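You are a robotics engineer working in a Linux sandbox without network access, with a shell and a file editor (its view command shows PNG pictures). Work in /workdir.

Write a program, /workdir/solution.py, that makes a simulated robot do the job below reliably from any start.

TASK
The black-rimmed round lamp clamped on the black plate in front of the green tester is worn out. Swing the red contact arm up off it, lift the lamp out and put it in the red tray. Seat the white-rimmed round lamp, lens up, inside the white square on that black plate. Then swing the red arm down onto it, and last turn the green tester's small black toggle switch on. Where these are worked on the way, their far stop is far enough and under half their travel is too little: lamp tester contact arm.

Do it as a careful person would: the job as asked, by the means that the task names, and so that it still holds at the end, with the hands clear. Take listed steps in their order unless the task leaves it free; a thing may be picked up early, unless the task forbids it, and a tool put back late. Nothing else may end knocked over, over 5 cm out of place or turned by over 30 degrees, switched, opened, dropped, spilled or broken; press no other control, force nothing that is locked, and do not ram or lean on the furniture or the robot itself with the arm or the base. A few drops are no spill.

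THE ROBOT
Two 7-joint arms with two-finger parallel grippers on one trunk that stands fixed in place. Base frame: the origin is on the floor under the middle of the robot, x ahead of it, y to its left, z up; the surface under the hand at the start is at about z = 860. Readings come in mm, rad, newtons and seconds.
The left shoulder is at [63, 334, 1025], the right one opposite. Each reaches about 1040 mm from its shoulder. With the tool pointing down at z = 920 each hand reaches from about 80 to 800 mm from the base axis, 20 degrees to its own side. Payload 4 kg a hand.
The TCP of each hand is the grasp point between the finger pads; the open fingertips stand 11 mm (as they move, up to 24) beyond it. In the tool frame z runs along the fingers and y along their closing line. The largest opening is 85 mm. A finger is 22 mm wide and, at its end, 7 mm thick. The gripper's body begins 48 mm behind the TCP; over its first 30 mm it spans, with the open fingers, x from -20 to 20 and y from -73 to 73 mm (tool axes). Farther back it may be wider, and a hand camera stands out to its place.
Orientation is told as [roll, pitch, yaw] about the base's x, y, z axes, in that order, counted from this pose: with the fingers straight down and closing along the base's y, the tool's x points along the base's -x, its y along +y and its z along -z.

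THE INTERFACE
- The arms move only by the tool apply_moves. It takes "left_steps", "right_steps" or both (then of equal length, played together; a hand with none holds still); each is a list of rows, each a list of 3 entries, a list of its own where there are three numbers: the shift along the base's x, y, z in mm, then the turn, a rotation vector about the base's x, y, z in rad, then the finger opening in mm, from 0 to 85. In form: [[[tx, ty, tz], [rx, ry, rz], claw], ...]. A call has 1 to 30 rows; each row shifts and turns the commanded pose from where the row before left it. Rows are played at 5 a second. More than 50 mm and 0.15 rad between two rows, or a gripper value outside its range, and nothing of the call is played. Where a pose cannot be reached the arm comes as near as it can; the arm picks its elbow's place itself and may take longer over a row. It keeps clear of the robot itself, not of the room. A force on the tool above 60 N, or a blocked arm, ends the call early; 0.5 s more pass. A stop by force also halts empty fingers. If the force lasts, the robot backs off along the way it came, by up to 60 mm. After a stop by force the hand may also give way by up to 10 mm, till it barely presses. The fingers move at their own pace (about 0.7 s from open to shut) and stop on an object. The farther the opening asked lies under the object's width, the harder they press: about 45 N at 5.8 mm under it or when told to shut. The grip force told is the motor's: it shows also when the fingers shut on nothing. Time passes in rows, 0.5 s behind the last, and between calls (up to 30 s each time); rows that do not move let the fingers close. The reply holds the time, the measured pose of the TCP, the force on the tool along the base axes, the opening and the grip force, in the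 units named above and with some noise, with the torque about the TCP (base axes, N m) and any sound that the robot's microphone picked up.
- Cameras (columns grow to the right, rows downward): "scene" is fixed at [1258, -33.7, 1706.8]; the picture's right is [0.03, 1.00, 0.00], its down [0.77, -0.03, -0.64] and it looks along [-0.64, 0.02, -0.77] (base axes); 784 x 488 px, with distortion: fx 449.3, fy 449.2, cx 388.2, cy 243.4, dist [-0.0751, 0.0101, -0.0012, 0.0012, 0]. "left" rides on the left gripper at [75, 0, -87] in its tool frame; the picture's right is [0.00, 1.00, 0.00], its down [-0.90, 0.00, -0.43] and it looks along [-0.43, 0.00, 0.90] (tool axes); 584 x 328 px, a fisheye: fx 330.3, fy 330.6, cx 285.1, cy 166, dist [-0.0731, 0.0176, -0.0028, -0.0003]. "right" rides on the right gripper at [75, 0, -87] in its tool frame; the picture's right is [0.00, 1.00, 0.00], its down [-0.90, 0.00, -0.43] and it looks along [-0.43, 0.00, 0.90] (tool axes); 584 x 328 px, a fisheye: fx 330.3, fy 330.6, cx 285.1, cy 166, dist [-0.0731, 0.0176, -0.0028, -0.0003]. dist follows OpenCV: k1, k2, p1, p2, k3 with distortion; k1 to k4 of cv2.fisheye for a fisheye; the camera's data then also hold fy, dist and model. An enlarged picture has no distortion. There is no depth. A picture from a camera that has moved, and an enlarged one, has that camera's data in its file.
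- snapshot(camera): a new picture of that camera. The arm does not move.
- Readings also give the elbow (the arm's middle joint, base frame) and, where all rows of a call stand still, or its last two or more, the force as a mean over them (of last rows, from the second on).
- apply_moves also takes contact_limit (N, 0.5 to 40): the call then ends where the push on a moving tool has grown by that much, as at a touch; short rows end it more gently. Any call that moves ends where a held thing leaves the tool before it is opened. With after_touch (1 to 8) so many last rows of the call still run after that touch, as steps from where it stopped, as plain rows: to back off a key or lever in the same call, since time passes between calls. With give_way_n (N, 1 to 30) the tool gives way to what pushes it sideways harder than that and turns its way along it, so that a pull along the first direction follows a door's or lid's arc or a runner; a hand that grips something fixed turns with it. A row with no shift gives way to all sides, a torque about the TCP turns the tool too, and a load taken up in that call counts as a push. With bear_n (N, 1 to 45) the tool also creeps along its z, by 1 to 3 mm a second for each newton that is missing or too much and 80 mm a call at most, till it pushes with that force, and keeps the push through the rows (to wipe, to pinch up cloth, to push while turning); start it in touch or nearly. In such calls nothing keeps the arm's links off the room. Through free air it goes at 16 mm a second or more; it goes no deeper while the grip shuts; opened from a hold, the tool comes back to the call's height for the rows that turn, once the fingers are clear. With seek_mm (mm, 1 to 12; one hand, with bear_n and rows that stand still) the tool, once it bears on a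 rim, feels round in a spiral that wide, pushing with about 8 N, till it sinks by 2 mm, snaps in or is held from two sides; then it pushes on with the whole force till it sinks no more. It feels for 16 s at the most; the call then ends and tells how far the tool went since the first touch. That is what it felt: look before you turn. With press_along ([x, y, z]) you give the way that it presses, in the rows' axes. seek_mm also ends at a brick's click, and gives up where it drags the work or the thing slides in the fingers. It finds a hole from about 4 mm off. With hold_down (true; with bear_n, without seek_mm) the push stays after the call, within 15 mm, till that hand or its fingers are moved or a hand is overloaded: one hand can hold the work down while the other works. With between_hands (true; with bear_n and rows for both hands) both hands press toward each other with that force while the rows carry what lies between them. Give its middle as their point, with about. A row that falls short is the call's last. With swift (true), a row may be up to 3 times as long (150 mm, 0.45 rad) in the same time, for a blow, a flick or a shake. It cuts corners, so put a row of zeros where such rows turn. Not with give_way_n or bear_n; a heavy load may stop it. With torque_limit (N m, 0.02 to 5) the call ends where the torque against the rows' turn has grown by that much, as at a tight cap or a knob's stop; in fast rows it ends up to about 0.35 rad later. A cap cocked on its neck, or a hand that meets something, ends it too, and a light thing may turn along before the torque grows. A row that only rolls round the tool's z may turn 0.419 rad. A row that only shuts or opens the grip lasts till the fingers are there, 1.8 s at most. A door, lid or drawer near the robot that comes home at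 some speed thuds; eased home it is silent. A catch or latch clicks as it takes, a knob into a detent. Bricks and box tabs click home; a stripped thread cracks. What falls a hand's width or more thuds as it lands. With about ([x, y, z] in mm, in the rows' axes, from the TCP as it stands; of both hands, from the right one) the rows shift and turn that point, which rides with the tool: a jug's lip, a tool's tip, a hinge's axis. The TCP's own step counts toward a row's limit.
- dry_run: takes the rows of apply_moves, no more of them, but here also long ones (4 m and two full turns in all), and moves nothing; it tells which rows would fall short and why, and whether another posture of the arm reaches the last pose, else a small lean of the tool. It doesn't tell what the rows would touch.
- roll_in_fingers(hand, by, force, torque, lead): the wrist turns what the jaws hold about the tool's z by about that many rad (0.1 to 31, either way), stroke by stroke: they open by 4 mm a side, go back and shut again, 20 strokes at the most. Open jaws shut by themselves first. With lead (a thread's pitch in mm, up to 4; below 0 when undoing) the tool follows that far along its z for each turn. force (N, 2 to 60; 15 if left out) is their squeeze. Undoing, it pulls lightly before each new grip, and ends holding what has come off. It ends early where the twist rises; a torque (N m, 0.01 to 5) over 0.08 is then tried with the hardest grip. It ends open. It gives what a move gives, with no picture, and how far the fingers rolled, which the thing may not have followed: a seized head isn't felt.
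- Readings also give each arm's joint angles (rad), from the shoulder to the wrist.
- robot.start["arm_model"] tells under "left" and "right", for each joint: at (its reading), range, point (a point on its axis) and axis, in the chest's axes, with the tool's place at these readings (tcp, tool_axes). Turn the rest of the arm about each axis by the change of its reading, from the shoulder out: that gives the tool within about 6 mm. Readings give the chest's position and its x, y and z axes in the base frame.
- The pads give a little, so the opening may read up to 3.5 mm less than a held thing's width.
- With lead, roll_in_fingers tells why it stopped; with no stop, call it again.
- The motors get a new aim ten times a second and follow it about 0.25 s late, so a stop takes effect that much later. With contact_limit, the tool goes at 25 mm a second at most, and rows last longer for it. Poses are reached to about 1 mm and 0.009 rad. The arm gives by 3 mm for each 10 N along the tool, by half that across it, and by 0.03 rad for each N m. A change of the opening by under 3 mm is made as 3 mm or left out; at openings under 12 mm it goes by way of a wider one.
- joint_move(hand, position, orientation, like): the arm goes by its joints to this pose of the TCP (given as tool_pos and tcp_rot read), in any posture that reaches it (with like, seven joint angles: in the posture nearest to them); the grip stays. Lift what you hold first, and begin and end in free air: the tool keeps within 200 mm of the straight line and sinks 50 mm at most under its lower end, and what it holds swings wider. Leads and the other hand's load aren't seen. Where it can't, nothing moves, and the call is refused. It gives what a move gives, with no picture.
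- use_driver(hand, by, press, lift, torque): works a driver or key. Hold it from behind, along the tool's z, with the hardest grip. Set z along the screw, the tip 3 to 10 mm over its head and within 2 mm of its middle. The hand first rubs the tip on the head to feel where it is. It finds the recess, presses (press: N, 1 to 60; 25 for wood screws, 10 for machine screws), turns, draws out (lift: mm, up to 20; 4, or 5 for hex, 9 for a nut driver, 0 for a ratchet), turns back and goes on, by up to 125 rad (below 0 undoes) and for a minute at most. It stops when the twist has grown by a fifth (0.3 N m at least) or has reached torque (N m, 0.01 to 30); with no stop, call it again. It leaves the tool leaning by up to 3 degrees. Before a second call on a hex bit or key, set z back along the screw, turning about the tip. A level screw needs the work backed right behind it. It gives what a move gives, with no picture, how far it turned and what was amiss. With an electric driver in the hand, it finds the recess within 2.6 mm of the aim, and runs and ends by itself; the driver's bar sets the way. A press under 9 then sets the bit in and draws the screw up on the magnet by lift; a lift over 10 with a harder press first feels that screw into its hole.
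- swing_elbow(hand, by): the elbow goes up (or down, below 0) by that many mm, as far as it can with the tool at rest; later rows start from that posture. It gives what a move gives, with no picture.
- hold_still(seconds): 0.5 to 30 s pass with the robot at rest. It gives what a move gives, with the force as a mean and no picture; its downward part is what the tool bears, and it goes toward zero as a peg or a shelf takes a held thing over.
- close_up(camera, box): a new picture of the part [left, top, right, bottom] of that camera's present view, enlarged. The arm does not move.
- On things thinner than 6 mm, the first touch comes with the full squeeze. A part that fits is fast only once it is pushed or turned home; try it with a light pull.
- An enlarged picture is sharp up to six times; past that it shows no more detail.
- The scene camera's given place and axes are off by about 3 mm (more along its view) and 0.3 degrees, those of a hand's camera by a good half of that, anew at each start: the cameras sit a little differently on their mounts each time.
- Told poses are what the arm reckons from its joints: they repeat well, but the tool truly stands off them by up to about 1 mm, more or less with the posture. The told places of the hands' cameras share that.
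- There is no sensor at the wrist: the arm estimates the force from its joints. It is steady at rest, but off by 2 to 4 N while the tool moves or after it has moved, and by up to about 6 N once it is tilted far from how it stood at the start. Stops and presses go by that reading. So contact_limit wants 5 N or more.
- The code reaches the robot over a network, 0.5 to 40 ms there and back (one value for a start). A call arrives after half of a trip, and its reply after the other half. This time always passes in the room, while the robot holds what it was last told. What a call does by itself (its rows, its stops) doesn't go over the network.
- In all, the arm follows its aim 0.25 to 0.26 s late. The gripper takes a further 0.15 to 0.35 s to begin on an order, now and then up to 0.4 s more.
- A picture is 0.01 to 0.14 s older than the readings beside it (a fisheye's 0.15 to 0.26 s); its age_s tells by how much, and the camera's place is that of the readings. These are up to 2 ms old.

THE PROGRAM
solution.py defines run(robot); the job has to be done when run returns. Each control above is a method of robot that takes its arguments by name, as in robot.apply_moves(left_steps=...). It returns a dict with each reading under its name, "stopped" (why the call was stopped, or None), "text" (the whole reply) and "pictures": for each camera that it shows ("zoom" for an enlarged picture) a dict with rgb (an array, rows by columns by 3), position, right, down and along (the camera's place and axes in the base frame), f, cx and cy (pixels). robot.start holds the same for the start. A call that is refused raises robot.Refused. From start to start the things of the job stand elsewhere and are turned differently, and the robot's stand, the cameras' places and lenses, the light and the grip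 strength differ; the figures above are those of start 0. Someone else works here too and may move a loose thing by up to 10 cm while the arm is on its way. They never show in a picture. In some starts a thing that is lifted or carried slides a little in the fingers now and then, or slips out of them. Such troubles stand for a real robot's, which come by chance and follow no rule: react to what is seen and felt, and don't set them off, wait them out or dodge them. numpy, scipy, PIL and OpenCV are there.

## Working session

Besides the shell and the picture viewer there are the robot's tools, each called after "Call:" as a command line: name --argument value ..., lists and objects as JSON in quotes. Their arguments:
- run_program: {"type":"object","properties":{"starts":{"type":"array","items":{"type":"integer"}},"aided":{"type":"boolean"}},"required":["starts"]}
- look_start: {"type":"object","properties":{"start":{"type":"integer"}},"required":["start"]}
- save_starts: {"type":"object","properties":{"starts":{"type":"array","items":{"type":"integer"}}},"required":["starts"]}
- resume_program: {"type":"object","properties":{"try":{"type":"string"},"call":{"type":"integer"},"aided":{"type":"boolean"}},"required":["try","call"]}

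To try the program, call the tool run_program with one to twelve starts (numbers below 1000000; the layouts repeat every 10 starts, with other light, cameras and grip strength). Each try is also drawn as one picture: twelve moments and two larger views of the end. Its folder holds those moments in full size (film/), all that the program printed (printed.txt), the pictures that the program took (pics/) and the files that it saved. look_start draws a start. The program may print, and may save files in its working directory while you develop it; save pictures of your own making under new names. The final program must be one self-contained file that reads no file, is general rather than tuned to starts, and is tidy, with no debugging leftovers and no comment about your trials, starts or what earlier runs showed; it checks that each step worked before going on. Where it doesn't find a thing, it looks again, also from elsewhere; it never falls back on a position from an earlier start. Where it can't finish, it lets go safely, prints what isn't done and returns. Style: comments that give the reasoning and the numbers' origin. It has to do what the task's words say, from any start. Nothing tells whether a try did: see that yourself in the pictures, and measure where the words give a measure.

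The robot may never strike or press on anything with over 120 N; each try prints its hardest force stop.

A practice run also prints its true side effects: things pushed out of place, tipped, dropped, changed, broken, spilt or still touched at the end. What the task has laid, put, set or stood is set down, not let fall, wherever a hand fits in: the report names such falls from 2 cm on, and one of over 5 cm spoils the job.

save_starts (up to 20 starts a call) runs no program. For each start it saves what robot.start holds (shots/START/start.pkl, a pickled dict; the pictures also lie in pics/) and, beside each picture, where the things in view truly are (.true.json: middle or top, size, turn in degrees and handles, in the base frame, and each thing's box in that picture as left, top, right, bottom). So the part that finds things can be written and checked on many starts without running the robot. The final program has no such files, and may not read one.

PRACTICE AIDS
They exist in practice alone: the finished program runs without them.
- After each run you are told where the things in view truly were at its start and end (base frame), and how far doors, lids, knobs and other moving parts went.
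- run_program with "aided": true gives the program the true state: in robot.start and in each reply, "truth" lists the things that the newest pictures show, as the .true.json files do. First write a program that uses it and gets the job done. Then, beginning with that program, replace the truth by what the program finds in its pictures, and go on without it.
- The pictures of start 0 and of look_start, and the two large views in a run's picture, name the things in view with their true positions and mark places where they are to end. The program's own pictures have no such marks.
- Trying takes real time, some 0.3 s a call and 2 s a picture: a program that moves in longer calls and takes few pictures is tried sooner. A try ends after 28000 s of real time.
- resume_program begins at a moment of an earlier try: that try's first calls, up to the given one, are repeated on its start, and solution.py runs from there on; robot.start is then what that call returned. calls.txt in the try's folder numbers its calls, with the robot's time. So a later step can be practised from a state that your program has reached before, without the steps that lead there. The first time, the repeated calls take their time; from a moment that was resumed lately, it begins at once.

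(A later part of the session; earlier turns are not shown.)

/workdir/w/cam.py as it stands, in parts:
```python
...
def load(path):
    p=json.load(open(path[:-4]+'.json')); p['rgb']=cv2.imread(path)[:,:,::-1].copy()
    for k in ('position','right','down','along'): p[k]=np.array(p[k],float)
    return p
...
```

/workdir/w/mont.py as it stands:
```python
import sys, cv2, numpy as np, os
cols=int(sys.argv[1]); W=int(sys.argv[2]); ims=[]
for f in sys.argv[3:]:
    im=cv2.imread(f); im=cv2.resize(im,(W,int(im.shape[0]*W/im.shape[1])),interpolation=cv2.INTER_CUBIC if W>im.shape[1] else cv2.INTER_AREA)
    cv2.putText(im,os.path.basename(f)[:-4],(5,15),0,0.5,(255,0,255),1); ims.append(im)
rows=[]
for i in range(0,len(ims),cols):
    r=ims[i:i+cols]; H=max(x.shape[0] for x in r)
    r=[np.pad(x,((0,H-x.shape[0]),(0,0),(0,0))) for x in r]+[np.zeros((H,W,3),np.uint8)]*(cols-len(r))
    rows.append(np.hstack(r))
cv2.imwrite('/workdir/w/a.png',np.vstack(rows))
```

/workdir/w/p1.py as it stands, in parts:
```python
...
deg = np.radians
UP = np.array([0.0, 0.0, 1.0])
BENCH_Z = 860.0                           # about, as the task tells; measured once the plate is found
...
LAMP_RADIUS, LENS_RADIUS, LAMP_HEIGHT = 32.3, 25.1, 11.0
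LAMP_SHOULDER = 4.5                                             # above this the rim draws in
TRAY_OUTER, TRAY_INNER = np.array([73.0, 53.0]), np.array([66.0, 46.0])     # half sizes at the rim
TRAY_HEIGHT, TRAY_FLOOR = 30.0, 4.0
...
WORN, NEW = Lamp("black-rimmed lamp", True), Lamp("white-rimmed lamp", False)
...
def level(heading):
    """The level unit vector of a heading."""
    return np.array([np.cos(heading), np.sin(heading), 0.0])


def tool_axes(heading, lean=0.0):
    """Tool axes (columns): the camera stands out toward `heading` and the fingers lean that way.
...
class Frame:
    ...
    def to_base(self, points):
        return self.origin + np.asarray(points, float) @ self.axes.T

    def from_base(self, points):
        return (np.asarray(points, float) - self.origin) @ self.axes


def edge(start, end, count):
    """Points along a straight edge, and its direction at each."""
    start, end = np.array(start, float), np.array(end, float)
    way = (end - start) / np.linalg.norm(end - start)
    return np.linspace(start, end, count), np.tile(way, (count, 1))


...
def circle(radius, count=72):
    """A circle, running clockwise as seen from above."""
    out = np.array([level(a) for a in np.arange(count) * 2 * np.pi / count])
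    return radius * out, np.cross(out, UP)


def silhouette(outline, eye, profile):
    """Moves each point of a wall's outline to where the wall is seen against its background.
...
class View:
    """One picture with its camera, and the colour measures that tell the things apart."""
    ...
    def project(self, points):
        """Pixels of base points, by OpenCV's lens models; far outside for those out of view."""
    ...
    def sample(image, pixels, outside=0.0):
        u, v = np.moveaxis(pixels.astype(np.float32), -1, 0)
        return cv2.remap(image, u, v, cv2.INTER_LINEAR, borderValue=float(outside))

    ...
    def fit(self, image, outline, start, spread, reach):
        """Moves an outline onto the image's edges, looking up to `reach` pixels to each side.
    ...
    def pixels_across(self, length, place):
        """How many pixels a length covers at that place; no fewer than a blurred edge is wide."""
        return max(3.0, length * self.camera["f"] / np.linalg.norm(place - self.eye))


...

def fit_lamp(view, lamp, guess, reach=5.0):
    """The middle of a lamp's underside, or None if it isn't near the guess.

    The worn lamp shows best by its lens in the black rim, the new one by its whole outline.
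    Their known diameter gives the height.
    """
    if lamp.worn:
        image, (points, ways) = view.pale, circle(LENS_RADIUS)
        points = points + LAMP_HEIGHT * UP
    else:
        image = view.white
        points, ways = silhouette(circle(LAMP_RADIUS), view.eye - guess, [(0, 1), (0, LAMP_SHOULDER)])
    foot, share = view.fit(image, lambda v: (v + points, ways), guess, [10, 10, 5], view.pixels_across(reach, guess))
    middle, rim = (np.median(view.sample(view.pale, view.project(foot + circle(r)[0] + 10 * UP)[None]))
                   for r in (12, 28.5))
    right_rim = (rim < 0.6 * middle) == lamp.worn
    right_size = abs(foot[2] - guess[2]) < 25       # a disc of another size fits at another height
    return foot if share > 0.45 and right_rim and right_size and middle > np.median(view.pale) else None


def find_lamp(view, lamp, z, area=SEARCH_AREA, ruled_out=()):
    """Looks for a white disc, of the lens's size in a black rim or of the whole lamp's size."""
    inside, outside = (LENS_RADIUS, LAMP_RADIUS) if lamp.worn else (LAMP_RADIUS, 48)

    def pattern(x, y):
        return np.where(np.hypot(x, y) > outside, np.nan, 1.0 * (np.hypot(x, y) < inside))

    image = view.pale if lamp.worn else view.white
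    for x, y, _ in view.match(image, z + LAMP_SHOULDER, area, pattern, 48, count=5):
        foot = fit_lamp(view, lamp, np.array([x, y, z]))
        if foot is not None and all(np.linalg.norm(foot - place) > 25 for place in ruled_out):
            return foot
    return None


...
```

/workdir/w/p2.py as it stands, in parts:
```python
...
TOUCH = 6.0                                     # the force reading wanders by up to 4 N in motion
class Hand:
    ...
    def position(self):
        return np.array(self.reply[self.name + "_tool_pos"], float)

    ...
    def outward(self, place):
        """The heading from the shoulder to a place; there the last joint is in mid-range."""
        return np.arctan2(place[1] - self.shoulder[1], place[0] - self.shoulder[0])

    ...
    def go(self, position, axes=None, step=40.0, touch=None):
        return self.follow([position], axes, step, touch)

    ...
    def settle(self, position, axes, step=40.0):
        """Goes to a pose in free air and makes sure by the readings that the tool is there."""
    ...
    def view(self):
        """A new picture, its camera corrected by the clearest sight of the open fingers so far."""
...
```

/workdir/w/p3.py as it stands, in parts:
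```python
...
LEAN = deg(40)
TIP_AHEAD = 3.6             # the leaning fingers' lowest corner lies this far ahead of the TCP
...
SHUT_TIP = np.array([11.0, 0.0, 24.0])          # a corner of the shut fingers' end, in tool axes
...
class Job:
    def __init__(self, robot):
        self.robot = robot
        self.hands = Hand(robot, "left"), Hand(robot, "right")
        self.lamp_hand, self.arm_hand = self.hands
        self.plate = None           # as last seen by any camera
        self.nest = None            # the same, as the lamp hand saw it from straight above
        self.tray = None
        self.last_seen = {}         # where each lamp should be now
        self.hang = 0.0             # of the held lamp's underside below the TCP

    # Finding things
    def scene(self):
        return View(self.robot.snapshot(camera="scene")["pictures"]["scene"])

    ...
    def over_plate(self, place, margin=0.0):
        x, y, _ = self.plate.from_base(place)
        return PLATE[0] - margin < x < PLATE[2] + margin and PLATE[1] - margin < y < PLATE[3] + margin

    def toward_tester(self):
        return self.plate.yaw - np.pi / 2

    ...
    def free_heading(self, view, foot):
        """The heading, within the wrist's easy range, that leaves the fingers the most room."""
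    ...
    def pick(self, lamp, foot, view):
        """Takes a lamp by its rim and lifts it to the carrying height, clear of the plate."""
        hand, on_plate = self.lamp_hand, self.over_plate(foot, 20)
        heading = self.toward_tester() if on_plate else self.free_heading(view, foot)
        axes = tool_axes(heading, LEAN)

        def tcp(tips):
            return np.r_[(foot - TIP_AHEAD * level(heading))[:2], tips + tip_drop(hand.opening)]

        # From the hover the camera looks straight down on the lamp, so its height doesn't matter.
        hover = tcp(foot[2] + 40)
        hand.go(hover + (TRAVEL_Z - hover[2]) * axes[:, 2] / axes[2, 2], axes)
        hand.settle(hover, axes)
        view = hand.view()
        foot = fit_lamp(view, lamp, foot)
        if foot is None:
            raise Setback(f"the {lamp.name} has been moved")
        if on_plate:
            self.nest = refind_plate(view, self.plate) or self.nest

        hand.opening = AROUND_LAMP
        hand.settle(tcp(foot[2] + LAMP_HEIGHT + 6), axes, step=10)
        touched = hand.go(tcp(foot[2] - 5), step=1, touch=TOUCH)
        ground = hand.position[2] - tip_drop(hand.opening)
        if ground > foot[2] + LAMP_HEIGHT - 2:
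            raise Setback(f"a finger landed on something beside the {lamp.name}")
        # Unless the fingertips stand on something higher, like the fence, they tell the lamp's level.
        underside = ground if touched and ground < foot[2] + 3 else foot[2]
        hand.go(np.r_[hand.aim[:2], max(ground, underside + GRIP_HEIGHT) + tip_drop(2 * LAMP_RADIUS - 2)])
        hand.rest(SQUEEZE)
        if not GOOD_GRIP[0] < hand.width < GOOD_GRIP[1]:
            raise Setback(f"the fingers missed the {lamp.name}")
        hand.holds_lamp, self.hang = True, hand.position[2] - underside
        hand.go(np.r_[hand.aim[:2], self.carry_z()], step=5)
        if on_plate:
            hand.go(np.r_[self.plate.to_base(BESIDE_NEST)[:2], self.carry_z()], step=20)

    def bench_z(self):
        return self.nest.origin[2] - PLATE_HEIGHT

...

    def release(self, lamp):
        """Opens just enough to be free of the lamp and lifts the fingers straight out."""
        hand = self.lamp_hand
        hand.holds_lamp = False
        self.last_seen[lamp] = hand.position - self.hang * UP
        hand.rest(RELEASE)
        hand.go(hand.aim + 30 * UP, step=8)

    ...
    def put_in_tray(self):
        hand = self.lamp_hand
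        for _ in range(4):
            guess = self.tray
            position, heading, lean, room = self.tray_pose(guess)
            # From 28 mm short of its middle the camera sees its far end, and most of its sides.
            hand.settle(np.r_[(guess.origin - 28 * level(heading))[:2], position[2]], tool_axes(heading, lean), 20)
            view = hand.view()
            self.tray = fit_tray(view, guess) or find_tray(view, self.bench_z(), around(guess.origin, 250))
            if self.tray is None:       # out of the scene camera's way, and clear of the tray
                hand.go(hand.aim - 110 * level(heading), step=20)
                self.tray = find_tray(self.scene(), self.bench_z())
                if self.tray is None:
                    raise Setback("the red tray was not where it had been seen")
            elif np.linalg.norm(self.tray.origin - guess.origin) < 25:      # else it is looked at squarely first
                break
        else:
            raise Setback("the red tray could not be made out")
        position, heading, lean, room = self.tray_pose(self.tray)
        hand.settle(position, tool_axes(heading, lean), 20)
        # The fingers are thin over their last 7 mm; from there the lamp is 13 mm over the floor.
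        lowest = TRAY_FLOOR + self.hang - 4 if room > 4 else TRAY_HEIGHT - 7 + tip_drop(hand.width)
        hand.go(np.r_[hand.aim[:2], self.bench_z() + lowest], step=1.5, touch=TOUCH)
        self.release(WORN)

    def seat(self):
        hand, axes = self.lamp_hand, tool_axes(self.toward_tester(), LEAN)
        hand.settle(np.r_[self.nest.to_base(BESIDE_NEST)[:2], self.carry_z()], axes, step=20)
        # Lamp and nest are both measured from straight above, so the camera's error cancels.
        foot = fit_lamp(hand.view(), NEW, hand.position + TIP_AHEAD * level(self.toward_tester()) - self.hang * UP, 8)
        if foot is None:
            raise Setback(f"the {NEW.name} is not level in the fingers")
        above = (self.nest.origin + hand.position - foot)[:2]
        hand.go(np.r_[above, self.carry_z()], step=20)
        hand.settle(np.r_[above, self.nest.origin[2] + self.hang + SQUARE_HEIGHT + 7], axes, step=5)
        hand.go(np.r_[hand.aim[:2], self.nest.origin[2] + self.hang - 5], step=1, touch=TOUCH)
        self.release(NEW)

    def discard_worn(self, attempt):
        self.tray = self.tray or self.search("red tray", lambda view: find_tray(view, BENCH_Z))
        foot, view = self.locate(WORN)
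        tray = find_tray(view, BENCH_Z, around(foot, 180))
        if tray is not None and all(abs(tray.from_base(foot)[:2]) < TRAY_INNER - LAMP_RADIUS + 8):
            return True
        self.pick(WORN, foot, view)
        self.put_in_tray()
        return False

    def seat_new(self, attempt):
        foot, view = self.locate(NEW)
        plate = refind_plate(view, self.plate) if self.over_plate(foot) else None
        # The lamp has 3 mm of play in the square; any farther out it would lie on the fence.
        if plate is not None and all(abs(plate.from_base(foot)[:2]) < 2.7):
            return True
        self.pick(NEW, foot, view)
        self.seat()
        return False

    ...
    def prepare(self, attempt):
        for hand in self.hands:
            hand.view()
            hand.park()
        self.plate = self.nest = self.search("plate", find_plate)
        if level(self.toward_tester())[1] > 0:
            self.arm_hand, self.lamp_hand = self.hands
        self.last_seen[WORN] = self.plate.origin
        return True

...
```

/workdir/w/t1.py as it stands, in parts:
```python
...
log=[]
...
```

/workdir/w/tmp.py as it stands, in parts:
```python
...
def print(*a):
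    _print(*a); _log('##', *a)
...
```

Call:
run_program --starts '[2,3,4,5,6,7]' --aided true

```text
start 2: the program ran to its end; ended at 226 s after 147 calls; force stops 0; side effects: none; picture: runs/014_start2/film.png
truly, at the start (base frame, mm): lamp tester contact arm middle [486.0, -75.0, 911.0], turned to 88.0 degrees (shut 0.0, open 88.0); puck lamp middle [540.0, -75.0, 883.0], turned 180.0 degrees; reject tray middle [810.0, 258.0, 875.0], turned -177.0 degrees; puck lamp middle [602.0, 53.0, 865.0], turned 167.0 degrees; lamp tester nest top [540.0, -75.0, 878.0], turned 180.0 degrees; lamp tester switch middle [590.0, -150.0, 923.0], turned to -25.0 degrees (shut -25.0, open 25.0); pass tray middle [370.0, 218.0, 875.0], turned 180.0 degrees; lamp tester dial middle [444.0, -154.0, 920.0], turned to 0.0 degrees (shut 0.0, open 180.0); fuse middle [770.0, 150.0, 862.0], turned 172.0 degrees
truly, at the end (base frame, mm): lamp tester contact arm middle [486.0, -75.0, 911.0], turned to 88.0 degrees (shut 0.0, open 88.0); puck lamp middle [812.0, 259.0, 869.0], turned 73.0 degrees; reject tray middle [811.0, 258.0, 875.0], turned -177.0 degrees; puck lamp middle [540.0, -74.0, 883.0], turned 105.0 degrees; lamp tester nest top [540.0, -75.0, 878.0], turned 180.0 degrees; lamp tester switch middle [590.0, -150.0, 937.0], turned to 25.0 degrees (shut -25.0, open 25.0); lamp tester dial middle [444.0, -154.0, 920.0], turned to 0.0 degrees (shut 0.0, open 180.0); pass tray middle [370.0, 218.0, 875.0], turned 180.0 degrees; fuse test key middle [780.0, -125.0, 927.0], slid to -0.0 (shut 0.0, open 5.0); fuse middle [770.0, 150.0, 862.0], turned 172.0 degrees
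truly, parts that move: lamp tester contact arm turns from 0 (shut) to 88 (open) degrees: 88 at the start, -0 to 88 on the way, 88 at the end; lamp tester switch turns from -25 (shut) to 25 (open) degrees: -25 at the start, -25 to 25 on the way, 25 at the end; lamp tester dial turns from 0 (shut) to 180 (open) degrees: 0 at the start, 0 to 0 on the way, 0 at the end; fuse test key slides from 0 (shut) to 5 (open) mm: -0 at the start, -0 to -0 on the way, -0 at the end
Trying again: the lamp slipped out of the fingers.
The job is done.

start 3: the program ran to its end; ended at 126 s after 87 calls; force stops 0; side effects: none; picture: runs/014_start3/film.png
truly, at the start (base frame, mm): lamp tester contact arm middle [486.0, -75.0, 911.0], turned to 88.0 degrees (shut 0.0, open 88.0); puck lamp middle [540.0, -75.0, 883.0], turned 180.0 degrees; reject tray middle [743.0, 196.0, 875.0], turned -147.0 degrees; puck lamp middle [582.0, 153.0, 865.0], turned -5.0 degrees; lamp tester nest top [540.0, -75.0, 878.0], turned 180.0 degrees; lamp tester switch middle [590.0, -150.0, 923.0], turned to -25.0 degrees (shut -25.0, open 25.0); pass tray middle [370.0, 142.0, 875.0], turned 180.0 degrees; lamp tester dial middle [444.0, -154.0, 920.0], turned to 0.0 degrees (shut 0.0, open 180.0); fuse middle [770.0, 74.0, 862.0], turned 172.0 degrees
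truly, at the end (base frame, mm): lamp tester contact arm middle [451.0, -75.0, 946.0], turned to -0.0 degrees (shut 0.0, open 88.0); puck lamp middle [711.0, 174.0, 883.0], turned -123.0 degrees; reject tray middle [743.0, 196.0, 875.0], turned -147.0 degrees; puck lamp middle [582.0, 153.0, 865.0], turned -5.0 degrees; lamp tester nest top [540.0, -75.0, 878.0], turned 180.0 degrees; lamp tester switch middle [590.0, -150.0, 923.0], turned to -25.0 degrees (shut -25.0, open 25.0); lamp tester dial middle [444.0, -154.0, 920.0], turned to 0.0 degrees (shut 0.0, open 180.0); fuse middle [770.0, 74.0, 862.0], turned 172.0 degrees; fuse middle [830.0, 62.0, 862.0], turned -166.0 degrees; fuse middle [890.0, 74.0, 862.0], turned 178.0 degrees; fuse middle [950.0, 62.0, 862.0], turned -175.0 degrees; pliers middle [1100.0, 189.0, 868.0], turned 174.0 degrees; fuse test key middle [780.0, -125.0, 927.0], slid to -0.0 (shut 0.0, open 5.0)
truly, parts that move: lamp tester contact arm turns from 0 (shut) to 88 (open) degrees: 88 at the start, -0 to 88 on the way, -0 at the end; lamp tester switch turns from -25 (shut) to 25 (open) degrees: -25 at the start, -25 to -25 on the way, -25 at the end; lamp tester dial turns from 0 (shut) to 180 (open) degrees: 0 at the start, 0 to 0 on the way, 0 at the end; fuse test key slides from 0 (shut) to 5 (open) mm: -0 at the start, -0 to -0 on the way, -0 at the end; hot air dial turns from 0 (shut) to 140 (open) degrees: 0 at the start, 0 to 0 on the way, 0 at the end
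Trying again: the lamp slipped out of the fingers.
Stopped: the black-rimmed lamp is nowhere to be seen. Not done: put the black-rimmed lamp in the red tray; seat the white-rimmed lamp in the white square; swing the red arm down; turn the toggle switch on.

start 4: the program ran to its end; ended at 221 s after 150 calls; force stops 0; side effects: none; picture: runs/014_start4/film.png
truly, at the start (base frame, mm): lamp tester contact arm middle [486.0, -175.0, 911.0], turned to 88.0 degrees (shut 0.0, open 88.0); puck lamp middle [540.0, -175.0, 883.0], turned 180.0 degrees; reject tray middle [795.0, 109.0, 875.0], turned -22.0 degrees; puck lamp middle [594.0, -58.0, 865.0], turned -133.0 degrees; lamp tester nest top [540.0, -175.0, 878.0], turned 180.0 degrees; lamp tester switch middle [590.0, -250.0, 923.0], turned to -25.0 degrees (shut -25.0, open 25.0); pass tray middle [370.0, 72.0, 875.0], turned 180.0 degrees; lamp tester dial middle [444.0, -254.0, 920.0], turned to 0.0 degrees (shut 0.0, open 180.0); fuse middle [770.0, 4.0, 862.0], turned 172.0 degrees
truly, at the end (base frame, mm): lamp tester contact arm middle [486.0, -175.0, 911.0], turned to 88.0 degrees (shut 0.0, open 88.0); puck lamp middle [796.0, 110.0, 869.0], turned -46.0 degrees; reject tray middle [795.0, 109.0, 875.0], turned -22.0 degrees; puck lamp middle [540.0, -174.0, 883.0], turned 173.0 degrees; lamp tester nest top [540.0, -175.0, 878.0], turned 180.0 degrees; lamp tester switch middle [590.0, -250.0, 937.0], turned to 25.0 degrees (shut -25.0, open 25.0); lamp tester dial middle [444.0, -254.0, 920.0], turned to 0.0 degrees (shut 0.0, open 180.0); pass tray middle [370.0, 72.0, 875.0], turned 180.0 degrees; fuse test key middle [780.0, -225.0, 927.0], slid to -0.0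 (shut 0.0, open 5.0)
truly, parts that move: lamp tester contact arm turns from 0 (shut) to 88 (open) degrees: 88 at the start, -0 to 88 on the way, 88 at the end; lamp tester switch turns from -25 (shut) to 25 (open) degrees: -25 at the start, -25 to 25 on the way, 25 at the end; lamp tester dial turns from 0 (shut) to 180 (open) degrees: 0 at the start, 0 to 0 on the way, 0 at the end; fuse test key slides from 0 (shut) to 5 (open) mm: -0 at the start, -0 to -0 on the way, -0 at the end
Trying again: the lamp slipped out of the fingers.
The job is done.

start 5: the program ran to its end; ended at 218 s after 147 calls; force stops 0; side effects: none; picture: runs/014_start5/film.png
truly, at the start (base frame, mm): lamp tester contact arm middle [486.0, -125.0, 911.0], turned to 88.0 degrees (shut 0.0, open 88.0); puck lamp middle [540.0, -125.0, 883.0], turned 180.0 degrees; reject tray middle [810.0, 194.0, 875.0], turned -177.0 degrees; puck lamp middle [592.0, 103.0, 865.0], turned -63.0 degrees; lamp tester nest top [540.0, -125.0, 878.0], turned 180.0 degrees; lamp tester switch middle [590.0, -200.0, 923.0], turned to -25.0 degrees (shut -25.0, open 25.0); lamp tester dial middle [444.0, -204.0, 920.0], turned to 0.0 degrees (shut 0.0, open 180.0); pass tray middle [370.0, 154.0, 875.0], turned 180.0 degrees
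truly, at the end (base frame, mm): lamp tester contact arm middle [486.0, -125.0, 911.0], turned to 88.0 degrees (shut 0.0, open 88.0); puck lamp middle [812.0, 194.0, 869.0], turned -151.0 degrees; reject tray middle [810.0, 194.0, 875.0], turned -177.0 degrees; puck lamp middle [540.0, -125.0, 883.0], turned -135.0 degrees; lamp tester nest top [540.0, -125.0, 878.0], turned 180.0 degrees; lamp tester switch middle [590.0, -200.0, 937.0], turned to 25.0 degrees (shut -25.0, open 25.0); lamp tester dial middle [444.0, -204.0, 920.0], turned to 0.0 degrees (shut 0.0, open 180.0); pass tray middle [370.0, 154.0, 875.0], turned 180.0 degrees; fuse test key middle [780.0, -175.0, 927.0], slid to -0.0 (shut 0.0, open 5.0)
truly, parts that move: lamp tester contact arm turns from 0 (shut) to 88 (open) degrees: 88 at the start, -0 to 88 on the way, 88 at the end; lamp tester switch turns from -25 (shut) to 25 (open) degrees: -25 at the start, -25 to 25 on the way, 25 at the end; lamp tester dial turns from 0 (shut) to 180 (open) degrees: 0 at the start, 0 to 0 on the way, 0 at the end; fuse test key slides from 0 (shut) to 5 (open) mm: -0 at the start, -0 to -0 on the way, -0 at the end
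Trying again: the lamp slipped out of the fingers.
The job is done.

start 6: the program ran to its end; ended at 256 s after 170 calls; force stops 0; side effects: none; picture: runs/014_start6/film.png
truly, at the start (base frame, mm): lamp tester contact arm middle [486.0, -125.0, 911.0], turned to 88.0 degrees (shut 0.0, open 88.0); puck lamp middle [540.0, -125.0, 883.0], turned 180.0 degrees; reject tray middle [847.0, 144.0, 875.0], turned 23.0 degrees; puck lamp middle [587.0, 74.0, 865.0], turned 170.0 degrees; lamp tester nest top [540.0, -125.0, 878.0], turned 180.0 degrees; lamp tester switch middle [590.0, -200.0, 923.0], turned to -25.0 degrees (shut -25.0, open 25.0); pass tray middle [370.0, 101.0, 875.0], turned 180.0 degrees; lamp tester dial middle [444.0, -204.0, 920.0], turned to 0.0 degrees (shut 0.0, open 180.0); fuse middle [770.0, 33.0, 862.0], turned 172.0 degrees; fuse middle [830.0, 21.0, 862.0], turned -166.0 degrees; fuse test key middle [780.0, -175.0, 927.0], slid to -0.0 (shut 0.0, open 5.0)
truly, at the end (base frame, mm): lamp tester contact arm middle [486.0, -125.0, 911.0], turned to 88.0 degrees (shut 0.0, open 88.0); puck lamp middle [848.0, 144.0, 869.0], turned -128.0 degrees; reject tray middle [847.0, 144.0, 875.0], turned 23.0 degrees; puck lamp middle [540.0, -126.0, 883.0], turned 103.0 degrees; lamp tester nest top [540.0, -125.0, 878.0], turned 180.0 degrees; lamp tester switch middle [590.0, -200.0, 937.0], turned to 25.0 degrees (shut -25.0, open 25.0); lamp tester dial middle [444.0, -204.0, 920.0], turned to 0.0 degrees (shut 0.0, open 180.0); pass tray middle [370.0, 101.0, 875.0], turned 180.0 degrees; fuse test key middle [780.0, -175.0, 927.0], slid to -0.0 (shut 0.0, open 5.0)
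truly, parts that move: lamp tester contact arm turns from 0 (shut) to 88 (open) degrees: 88 at the start, -0 to 88 on the way, 88 at the end; lamp tester switch turns from -25 (shut) to 25 (open) degrees: -25 at the start, -25 to 25 on the way, 25 at the end; lamp tester dial turns from 0 (shut) to 180 (open) degrees: 0 at the start, 0 to 0 on the way, 0 at the end; fuse test key slides from 0 (shut) to 5 (open) mm: -0 at the start, -0 to -0 on the way, -0 at the end; hot air dial turns from 0 (shut) to 140 (open) degrees: 0 at the start, 0 to 0 on the way, 0 at the end
Trying again: the lamp slipped out of the fingers.
The job is done.

start 7: the program ran to its end; ended at 232 s after 150 calls; force stops 0; side effects: none; picture: runs/014_start7/film.png
truly, at the start (base frame, mm): lamp tester contact arm middle [486.0, -125.0, 911.0], turned to 88.0 degrees (shut 0.0, open 88.0); puck lamp middle [540.0, -125.0, 883.0], turned 180.0 degrees; reject tray middle [755.0, 39.0, 875.0], turned 14.0 degrees; puck lamp middle [609.0, 145.0, 865.0], turned -97.0 degrees; lamp tester nest top [540.0, -125.0, 878.0], turned 180.0 degrees; lamp tester switch middle [590.0, -200.0, 923.0], turned to -25.0 degrees (shut -25.0, open 25.0); lamp tester dial middle [444.0, -204.0, 920.0], turned to 0.0 degrees (shut 0.0, open 180.0); pass tray middle [370.0, 8.0, 875.0], turned 180.0 degrees
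truly, at the end (base frame, mm): lamp tester contact arm middle [486.0, -125.0, 911.0], turned to 88.0 degrees (shut 0.0, open 88.0); puck lamp middle [756.0, 39.0, 869.0], turned -152.0 degrees; reject tray middle [755.0, 39.0, 875.0], turned 14.0 degrees; puck lamp middle [540.0, -126.0, 883.0], turned -167.0 degrees; lamp tester nest top [540.0, -125.0, 878.0], turned 180.0 degrees; lamp tester switch middle [590.0, -200.0, 937.0], turned to 25.0 degrees (shut -25.0, open 25.0); lamp tester dial middle [444.0, -204.0, 920.0], turned to 0.0 degrees (shut 0.0, open 180.0); fuse test key middle [780.0, -175.0, 927.0], slid to -0.0 (shut 0.0, open 5.0); pass tray middle [370.0, 8.0, 875.0], turned 180.0 degrees
truly, parts that move: lamp tester contact arm turns from 0 (shut) to 88 (open) degrees: 88 at the start, -0 to 88 on the way, 88 at the end; lamp tester switch turns from -25 (shut) to 25 (open) degrees: -25 at the start, -25 to 25 on the way, 25 at the end; lamp tester dial turns from 0 (shut) to 180 (open) degrees: 0 at the start, 0 to 0 on the way, 0 at the end; fuse test key slides from 0 (shut) to 5 (open) mm: -0 at the start, -0 to -0 on the way, -0 at the end; hot air dial turns from 0 (shut) to 140 (open) degrees: 0 at the start, 0 to 0 on the way, 0 at the end
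Trying again: the lamp slipped out of the fingers.
The job is done.
```

```bash
cd /workdir; python3 w/sum.py 014; cat > w/after.py <<'E'
import sys,glob,re,os
# first left picture after the drop, per run
out=[]
for d in sorted(glob.glob(f'/workdir/runs/{sys.argv[1]}_start*'),key=lambda d:int(d.split('start')[1])):
    L=open(d+'/log.txt').read().split('\n'); n=0; k=None
    for l in L:
        if "snapshot {'camera': 'left'}" in l: n+=1
        if l.startswith('DROP'): k=n
        if k is not None and 'fit_lamp [' in l: break
    fs=sorted(glob.glob(d+'/pics/*left.png'))[1:]
    out.append(fs[min(n,len(fs))-1] if 'fit_lamp [' in l else sorted(glob.glob(d+'/pics/*scene.png'))[-1])
print(*out)
E
python3 w/mont.py 3 584 $(python3 w/after.py 014)
```

```text
2 ang:2,2,90,90,2 swing:11 home:19 grip:62.7/26,74.9/0,74.9/0,50.2/0,62.4/26,62.0/26 ##:the lamp slipped out of the fingers. none:n,n,n,n,n tray:887.7! F2 w62.4 seat:905.3! F2 w62.0 down:4! sw:2c,1
3 ang:2,2,90 swing:16 grip:63.1/21,74.8/0,74.8/0,49.9/0 ##:the lamp slipped out of the fingers.,lack-rimmed lamp is nowhere to be seen. Not none:n,n,n,n,n,n,n,n,n,n,n,n,n,n,n,n,n,n,n,n,n,n,n,n,n,n,n,n,n,n,n,n,n,n,n,n,n,n,n,n,n,n,n,n,n,n,n
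4 ang:2,2,90,91,2 swing:11 grip:62.6/42,75.2/0,75.2/0,50.4/0,64.8/42,62.6/42 ##:the lamp slipped out of the fingers. tray:895.8! F5 w64.8 seat:905.5! F2 w62.6 down:4! sw:3c,1
5 ang:2,2,90,89,2 swing:18 grip:62.7/23,62.0/23,62.4/23 tray:890.9! F2 w62.7 ##:the lamp slipped out of the fingers. seat:905.1! F2 w61.1 down:3! sw:3c,3
6 ang:2,2,90,90,2 swing:14 grip:62.8/27,62.0/27,74.8/0,74.8/0,49.6/0,62.0/27,61.2/26 tray:891.5! F1 w62.8 ##:the lamp slipped out of the fingers. seat:905.6! F4 w62.0,905.6! F3 w61.2 down:3! sw:2c,2
7 ang:2,3,90,90,3 swing:14 grip:63.2/40,75.7/0,75.7/0,49.6/0,62.4/40,62.1/40 ##:the lamp slipped out of the fingers. none:n,n,n,n,n tray:887.7 F4 w62.4 seat:905.0! F2 w62.1 down:1! sw:3c,1
```

View /workdir/w/a.png

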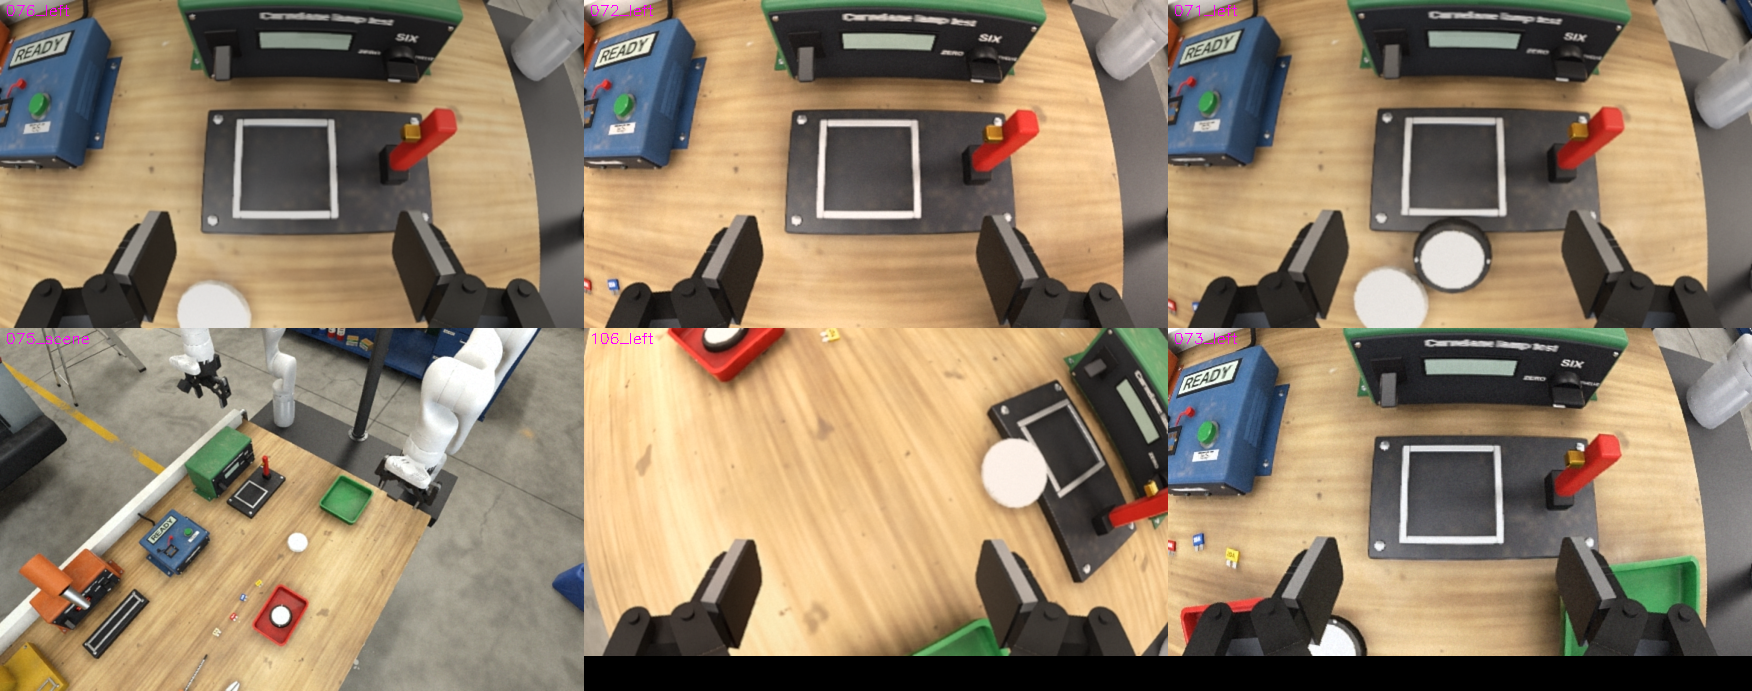

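```bash
cd /workdir; ls runs/014_start3/pics/*.png | xargs -n1 basename | tr '\n' ' '; python3 w/mont.py 3 584 $(ls runs/014_start3/pics/*left.png | tail -6); grep -A30 DROP runs/014_start2/log.txt | grep 'DROP\|fit_lamp \['; grep -A50 DROP runs/014_start7/log.txt | grep 'DROP\|fit_lamp \['; grep -A50 DROP runs/014_start4/log.txt | grep -v camera_e | sed -n 1,28p | cut -c1-130
```

```text
000_left.png 000_right.png 000_scene.png 001_left.png 004_right.png 008_scene.png 011_right.png 033_right.png 036_scene.png 042_left.png 047_left.png 057_scene.png 072_left.png 075_scene.png 078_left.png 081_scene.png 082_scene.png 085_left.png 089_left.png 094_left.png 098_left.png 101_left.png 105_left.png DROP at [730.1 197.4 860. ]
    fit_lamp [715.5 178.4 863.9]
    fit_lamp [716.8 186.4 862.3]
DROP at [684.7  27.5 860. ]
    fit_lamp [649.4  14.3 862.9]
    fit_lamp [649.5  15.5 861. ]
    fit_lamp [648.9  15.7 859.6]
DROP at [ 540.3 -112.3  878. ]
50 carry_out>discard_worn>_dpick>rest l [ 540.6 -108.7  930.3] [-89.8  40. ] F [0.1 1.9 0.6] w 75.2 0.0   
51 carry_out>discard_worn>_dpick>rest l [ 540.6 -108.7  930.3] [-89.8  40. ] F [0.1 1.9 0.6] w 75.2 0.0   
52 carry_out>discard_worn>_dpick>rest l [ 540.6 -108.7  930.3] [-89.8  40. ] F [0.1 1.8 0.5] w 50.4 0.1   
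## Trying again: the lamp slipped out of the fingers.
53 carry_out>let_go>rest l [ 540.6 -108.7  930.3] [-89.8  40. ] F [0.1 1.9 0.6] w 62.3 0.0   
54 carry_out>let_go>go l [ 541.5 -109.1  945.4] [-89.8  39.9] F [-1.1  1.3  0.4] w 62.3 0.1   
55 carry_out>let_go>rise>go l [ 540.6  -37.2 1030.4] [-89.8  40. ] F [0.7 1.8 1.3] w 62.3 0.0   
56 locate>look_at>settle>go l [ 540.5 -105.7 1029. ] [-89.8  39.8] F [0.3 3.  1.3] w 85.3 0.1   
57 discard_worn>locate>look_at>settle>rest l [ 540.3 -105.4 1029.8] [-89.8  40. ] F [-0.4  2.8  0.9] w 85.3 0.1   
58 carry_out>discard_worn>locate>look_at>view snapshot {'camera': 'left'}
    fit_lamp [541.5 -98.7 869.7]
59 locate>look_at>settle>go l [ 487.3  -50.  1029.8] [-42.1  40.3] F [3.  3.2 1.1] w 85.3 0.0   
60 discard_worn>locate>look_at>settle>rest l [ 487.4  -50.4 1029.2] [-42.2  40.2] F [2.4 2.2 1.3] w 85.3 0.1   
61 carry_out>discard_worn>locate>look_at>view snapshot {'camera': 'left'}
    fit_lamp [541.9 -97.9 871.1]
62 discard_worn>_dpick>pick>go l [ 544.7   -8.3 1030.7] [-92.  40.] F [1.5 0.4 2.8] w 85.3 0.1   
63 _dpick>pick>settle>go l [541.5 -95.1 926.5] [-92.  40.] F [0.1 1.8 2.1] w 85.3 0.0   
64 discard_worn>_dpick>pick>settle>rest l [541.7 -94.7 927. ] [-91.9  40. ] F [0.1 1.8 2.1] w 85.3 0.1   
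65 carry_out>discard_worn>_dpick>pick>view snapshot {'camera': 'left'}
    fit_lamp [541.2 -99.2 867.4]
66 _dpick>pick>settle>go l [541.1 -96.2 902.3] [-92.  40.] F [-0.9  1.9  0.8] w 77.0 0.1   
67 discard_worn>_dpick>pick>settle>rest l [541.3 -95.8 903.3] [-91.9  40. ] F [-0.5  2.1  0.9] w 77.0 0.0   
68 discard_worn>_dpick>pick>go l [541.2 -95.8 879.7] [-92.  40.] F [0.2 1.1 1.2] w 77.0 0.0   
69 discard_worn>_dpick>pick>go l [541.6 -96.  891.2] [-92.  40.] F [0.3 2.1 0.5] w 77.0 0.1   
70 carry_out>discard_worn>_dpick>pick>rest l [541.8 -95.9 891.3] [-91.9  40. ] F [0.6 2.4 0.8] w 64.8 41.8   
71 discard_worn>_dpick>pick>go l [541.1 -95.8 925.8] [-91.9  40. ] F [0.8 1.2 1. ] w 64.8 41.8   
72 discard_worn>put_in_tray>settle>go l [782.6  84.9 926. ] [42.9 39.8] F [ 0.3  4.4 -0.8] w 64.8 42.2   
```

View /workdir/w/a.png

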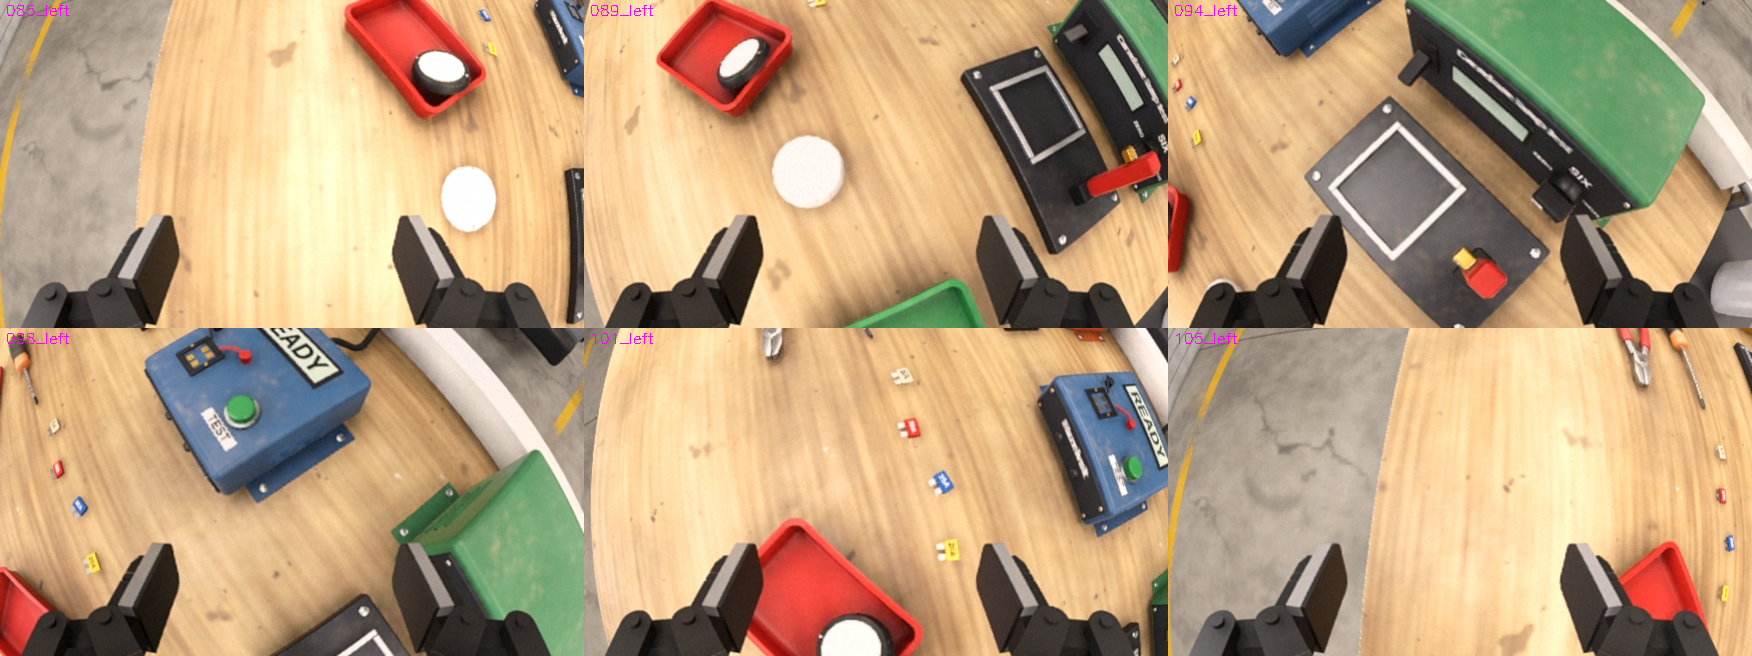

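```bash
cd /workdir; python3 - <<'E'
p=open('w/p1.py').read()
old=p[p.index("def fit_lamp("):p.index("def find_lamp(")]
p=p.replace(old,'''def fit_lamp(view, lamp, guess, reach=5.0, may_lean=True):
    """The middle of a lamp's underside, or None if it isn't near the guess.

    The worn lamp shows best by its lens in the black rim, the new one by its whole outline.
    Their known diameter gives the height. A lamp that has slipped may lean on an edge.
    """
    if lamp.worn:
        image, (points, ways) = view.pale, circle(LENS_RADIUS)
        points = points + LAMP_HEIGHT * UP
    else:
        image = view.white
        points, ways = silhouette(circle(LAMP_RADIUS), view.eye - guess, [(0, 1), (0, LAMP_SHOULDER)])
    middle = points.mean(axis=0)

    def outline(v):
        tilt = Rotation.from_rotvec([v[3], v[4], 0])
        return v[:3] + middle + tilt.apply(points - middle), tilt.apply(ways)

    values, share = view.fit(image, outline, [*guess, 0, 0], [10, 10, 5, 1e-4, 1e-4], view.pixels_across(reach, guess))
    if may_lean and share < 0.7:
        # A leaning outline matches more things by chance, so it has to match clearly better.
        starts = ([*guess, *0.45 * level(heading)[:2]] for heading in deg([0, 90, 180, 270]))
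        leaning = max((view.fit(image, outline, start, [10, 10, 10, 0.3, 0.3], view.pixels_across(12, guess))
                       for start in starts), key=lambda fit: fit[1])
        if leaning[1] > max(0.7, share + 0.2):
            values, share = leaning
    foot, tilt = values[:3], Rotation.from_rotvec([*values[3:], 0])
    lens, rim = (np.median(view.sample(view.pale, view.project(foot + 10 * UP + tilt.apply(circle(r)[0]))[None]))
                 for r in (12, 28.5))
    right_rim = (rim < 0.6 * lens) == lamp.worn
    right_size = abs(foot[2] - guess[2]) < 25       # a disc of another size fits at another height
    return foot if share > 0.45 and right_rim and right_size and lens > np.median(view.pale) else None


''')
open('w/p1.py','w').write(p)
p=open('w/p3.py').read()
p=p.replace('''        foot = fit_lamp(hand.view(), NEW, hand.position + TIP_AHEAD * level(self.toward_tester()) - self.hang * UP, 8)
''','''        foot = fit_lamp(hand.view(), NEW, self.held_foot(), reach=8, may_lean=False)
''')
p=p.replace('''    def release(self, lamp):
        """Opens just enough to be free of the lamp and lifts the fingers straight out."""
        hand = self.lamp_hand
        hand.holds_lamp = False
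        self.last_seen[lamp] = hand.position - self.hang * UP
''','''    def held_foot(self):
        """Where the held lamp should be; the tool's z, leaning 40 degrees, points to it."""
        hand = self.lamp_hand
        return hand.position + TIP_AHEAD / np.sin(LEAN) * hand.axes[:, 2] * [1, 1, 0] - self.hang * UP

    def release(self):
        """Opens just enough to be free of the lamp and lifts the fingers straight out."""
        hand = self.lamp_hand
        hand.holds_lamp = False
        self.last_seen[self.taken], self.taken = self.held_foot(), None
''').replace("self.release(WORN)","self.release()").replace("self.release(NEW)","self.release()")
p=p.replace('''        hand.holds_lamp, self.hang = True, hand.position[2] - underside
''','''        if not on_plate and underside > self.bench_z() + 4:     # it leans, with its low edge on the bench
            underside = self.bench_z()
        hand.holds_lamp, self.taken, self.hang = True, lamp, hand.position[2] - underside
''')
p=p.replace("on_plate = self.lamp_hand, self.over_plate(foot, 20)","on_plate = self.lamp_hand, self.over_plate(foot)")
p=p.replace("if on_plate else self.free_heading(view, foot)","if self.over_plate(foot, 20) else self.free_heading(view, foot)")
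p=p.replace('''        if on_plate:
            hand.go(np.r_[self.plate.to_base(BESIDE''','''        if self.over_plate(foot, 40):
            hand.go(np.r_[self.plate.to_base(BESIDE''')
p=p.replace('''        self.hang = 0.0             # of the held lamp's underside below the TCP
''','''        self.taken = None           # the lamp that was picked up and is not yet set down
        self.hang = 0.0             # of its underside below the TCP
''')
p=p.replace('''        for hand in self.hands:
            try:
                if hand.holds_lamp:''','''        if self.taken is not None:      # it has slipped, or is set down, right under the fingers
            self.last_seen[self.taken], self.taken = np.r_[self.held_foot()[:2], BENCH_Z + 10], None
        for hand in self.hands:
            try:
                if hand.holds_lamp:''')
old=p[p.index("        if tray is not None and all(abs(tray.from_base(foot)"):p.index("    def seat_new(")]
p=p.replace(old,'''        if tray is None or any(abs(tray.from_base(foot)[:2]) > TRAY_INNER):
            self.pick(WORN, foot, view)
            self.put_in_tray()
        elif foot[2] > self.bench_z() + TRAY_FLOOR + 7:     # leaning on the rim, it is 13 mm up or more
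            self.push_off_rim(tray, foot)
        else:
            return True
        return False

''')
p=p.replace('''    def seat(self):''','''    def push_off_rim(self, tray, foot):
        """Sweeps shut fingers inward, 4 mm over the tray's rim, so that a lamp leaning on it lies down."""
        hand, heading = self.lamp_hand, self.lamp_hand.outward(foot)
        axes, lamp = tool_axes(heading, LEAN), tray.from_base(foot) * [1, 1, 0]
        wall = np.argmin(TRAY_INNER - abs(lamp[:2]))
        out = np.eye(3)[wall] * np.sign(lamp[wall])
        corner = axes @ (SHUT_TIP * [-1, 0, 1])         # the fingers' lowest
        # From clear of the lamp until even the fingers' hindmost part is 5 mm inside the rim.
        start, end = (np.r_[tray.to_base(point)[:2], self.bench_z() + TRAY_HEIGHT + 4] - corner
                      for point in (lamp + (LAMP_RADIUS + 25) * out, lamp + (TRAY_INNER[wall] - 5 - lamp @ out) * out))
        hand.opening = 0.0
        hand.settle(start + 60 * UP, axes)
        if not hand.go(start, step=5, touch=TOUCH):
            hand.go(end, step=3, touch=TOUCH)
        hand.go(hand.aim + 30 * UP, step=8)

    def seat(self):''')
p=p.replace("        # From clear of the lamp until even the fingers' hindmost part is 5 mm inside the rim.\n","        # That corner goes from well outside the lamp to 5 mm inside the rim.\n")
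open('w/p3.py','w').write(p)
E
cat > w/t11.py <<'E'
from t3 import *
import time
for f in sorted(glob.glob('/workdir/runs/014_start3/pics/*.png'))[13:]:
    v=S.View(load(f)); t=time.time(); g=S.find_lamp(v,S.WORN,865.); print(f[-14:],g,log[:15],round(time.time()-t,1)); log.clear()
for f in sorted(glob.glob('/workdir/runs/014_start4/pics/*left.png'))[3:6]:
    v=S.View(load(f)); g=S.find_lamp(v,S.WORN,870.); print(f[-14:],g,log[:15]); log.clear()
E
python3 w/t11.py;  python3 w/t1.py $(seq 0 19) | sed 's/.* new / /; s/ T .*//'
```

```text
/075_scene.png [709.8 174.7 867.7] [0.58, 1.0, 1.0, 1.0, 1.0] 0.3
s/078_left.png [711.6 174.2 877.1] [0.47, 1.0, 1.0, 1.0, 1.0] 0.2
/081_scene.png [709.7 174.6 867.6] [0.55, 1.0, 1.0, 1.0, 1.0] 0.3
/082_scene.png [709.7 174.6 867.6] [0.58, 1.0, 1.0, 1.0, 1.0] 0.3
s/085_left.png [714.1 171.4 873.4] [0.26, 1.0, 1.0, 1.0, 1.0] 0.2
s/089_left.png [715.8 175.7 872.4] [0.15, 1.0, 1.0, 1.0, 1.0] 0.2
s/094_left.png None [0.19, 0.39, 0.4, 0.36, 0.49, 0.22, 0.23, 0.28, 0.25, 0.23, 0.0, 0.02, 0.02, 0.04, 0.03] 1.1
s/098_left.png None [0.12, 0.44, 0.5, 0.49, 0.51, 0.27, 0.52, 0.28, 0.27, 0.24, 0.04, 0.14, 0.04, 0.02, 0.03] 1.1
s/101_left.png [709.  175.2 860.4] [0.5, 0.5, 0.51, 0.51, 0.5] 0.2
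s/105_left.png None [0.06, 0.09, 0.07, 0.1, 0.08, 0.09, 0.3, 0.0, 0.35, 0.21, 0.11, 0.09, 0.17, 0.15, 0.16] 1.1
s/047_left.png [ 539.7 -175.9  878.6] [1.0]
s/071_left.png [540.8 -98.1 872.4] [0.66, 1.0, 1.0, 1.0, 1.0]
s/074_left.png [541.8 -98.7 871.6] [0.92]
 [-4.1 -0.2  1.2] [1.0] worn [-3.  -2.3 -0.4] [1.0]
 [-12.2   5.5   1.1] [0.7] worn [-15.6   4.8  -1.7] [0.93]
 [-1.1 -4.2  1.7] [0.91] worn [-2.2 -4.2 -0.4] [0.95]
 [-0.8  1.3  0.7] [1.0] worn [-0.8 -0.2 -0.1] [1.0]
 [ 5.7 -1.4  0.8] [0.7] worn [ 5.  -1.6  0.2] [0.82]
 [0.3 2.1 0.6] [1.0] worn [-0.1  0.5  0. ] [0.95]
 [-7.8 -1.5  0.8] [1.0] worn [-8.3 -2.6 -1.6] [1.0]
 [-1.8 -1.3  0.7] [1.0] worn [-2.1 -1.8 -1.3] [1.0]
 [-4.8 -0.3  1. ] [1.0] worn [-4.1 -1.5 -0.4] [1.0]
 [-0.7  3.9  0.7] [0.73] worn [-0.2  3.6 -1.3] [1.0]
 [ 1.4 -2.2  0.9] [1.0] worn [ 1.3 -3.1 -1.9] [0.87]
 [-0.8  4.   0.6] [0.81] worn [-0.   2.2 -1. ] [1.0]
 [ 6.4 -7.1  1.3] [0.87] worn [ 5.8 -6.1 -1.3] [1.0]
 [ 5.2 -0.2  0.5] [1.0] worn [ 4.8 -0.4 -0.3] [0.89]
 [-3.7 -9.4  0.8] [1.0] worn [ -4.3 -11.1  -0.5] [1.0]
 [-5.1  0.4  1. ] [1.0] worn [-6.1 -1.5 -0.5] [1.0]
 [3.8 4.8 0.6] [1.0] worn [ 2.3  5.1 -0.3] [0.85]
 [-2.6 -6.7  0.6] [1.0] worn [-2.1 -7.3  0.4] [0.9]
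 [-4.9  2.5  0.8] [1.0] worn [-4.1  2.6 -0.4] [0.9]
 [-9.5 -0.6  0.9] [0.97] worn [-9.5 -2.3 -1.1] [1.0]
```

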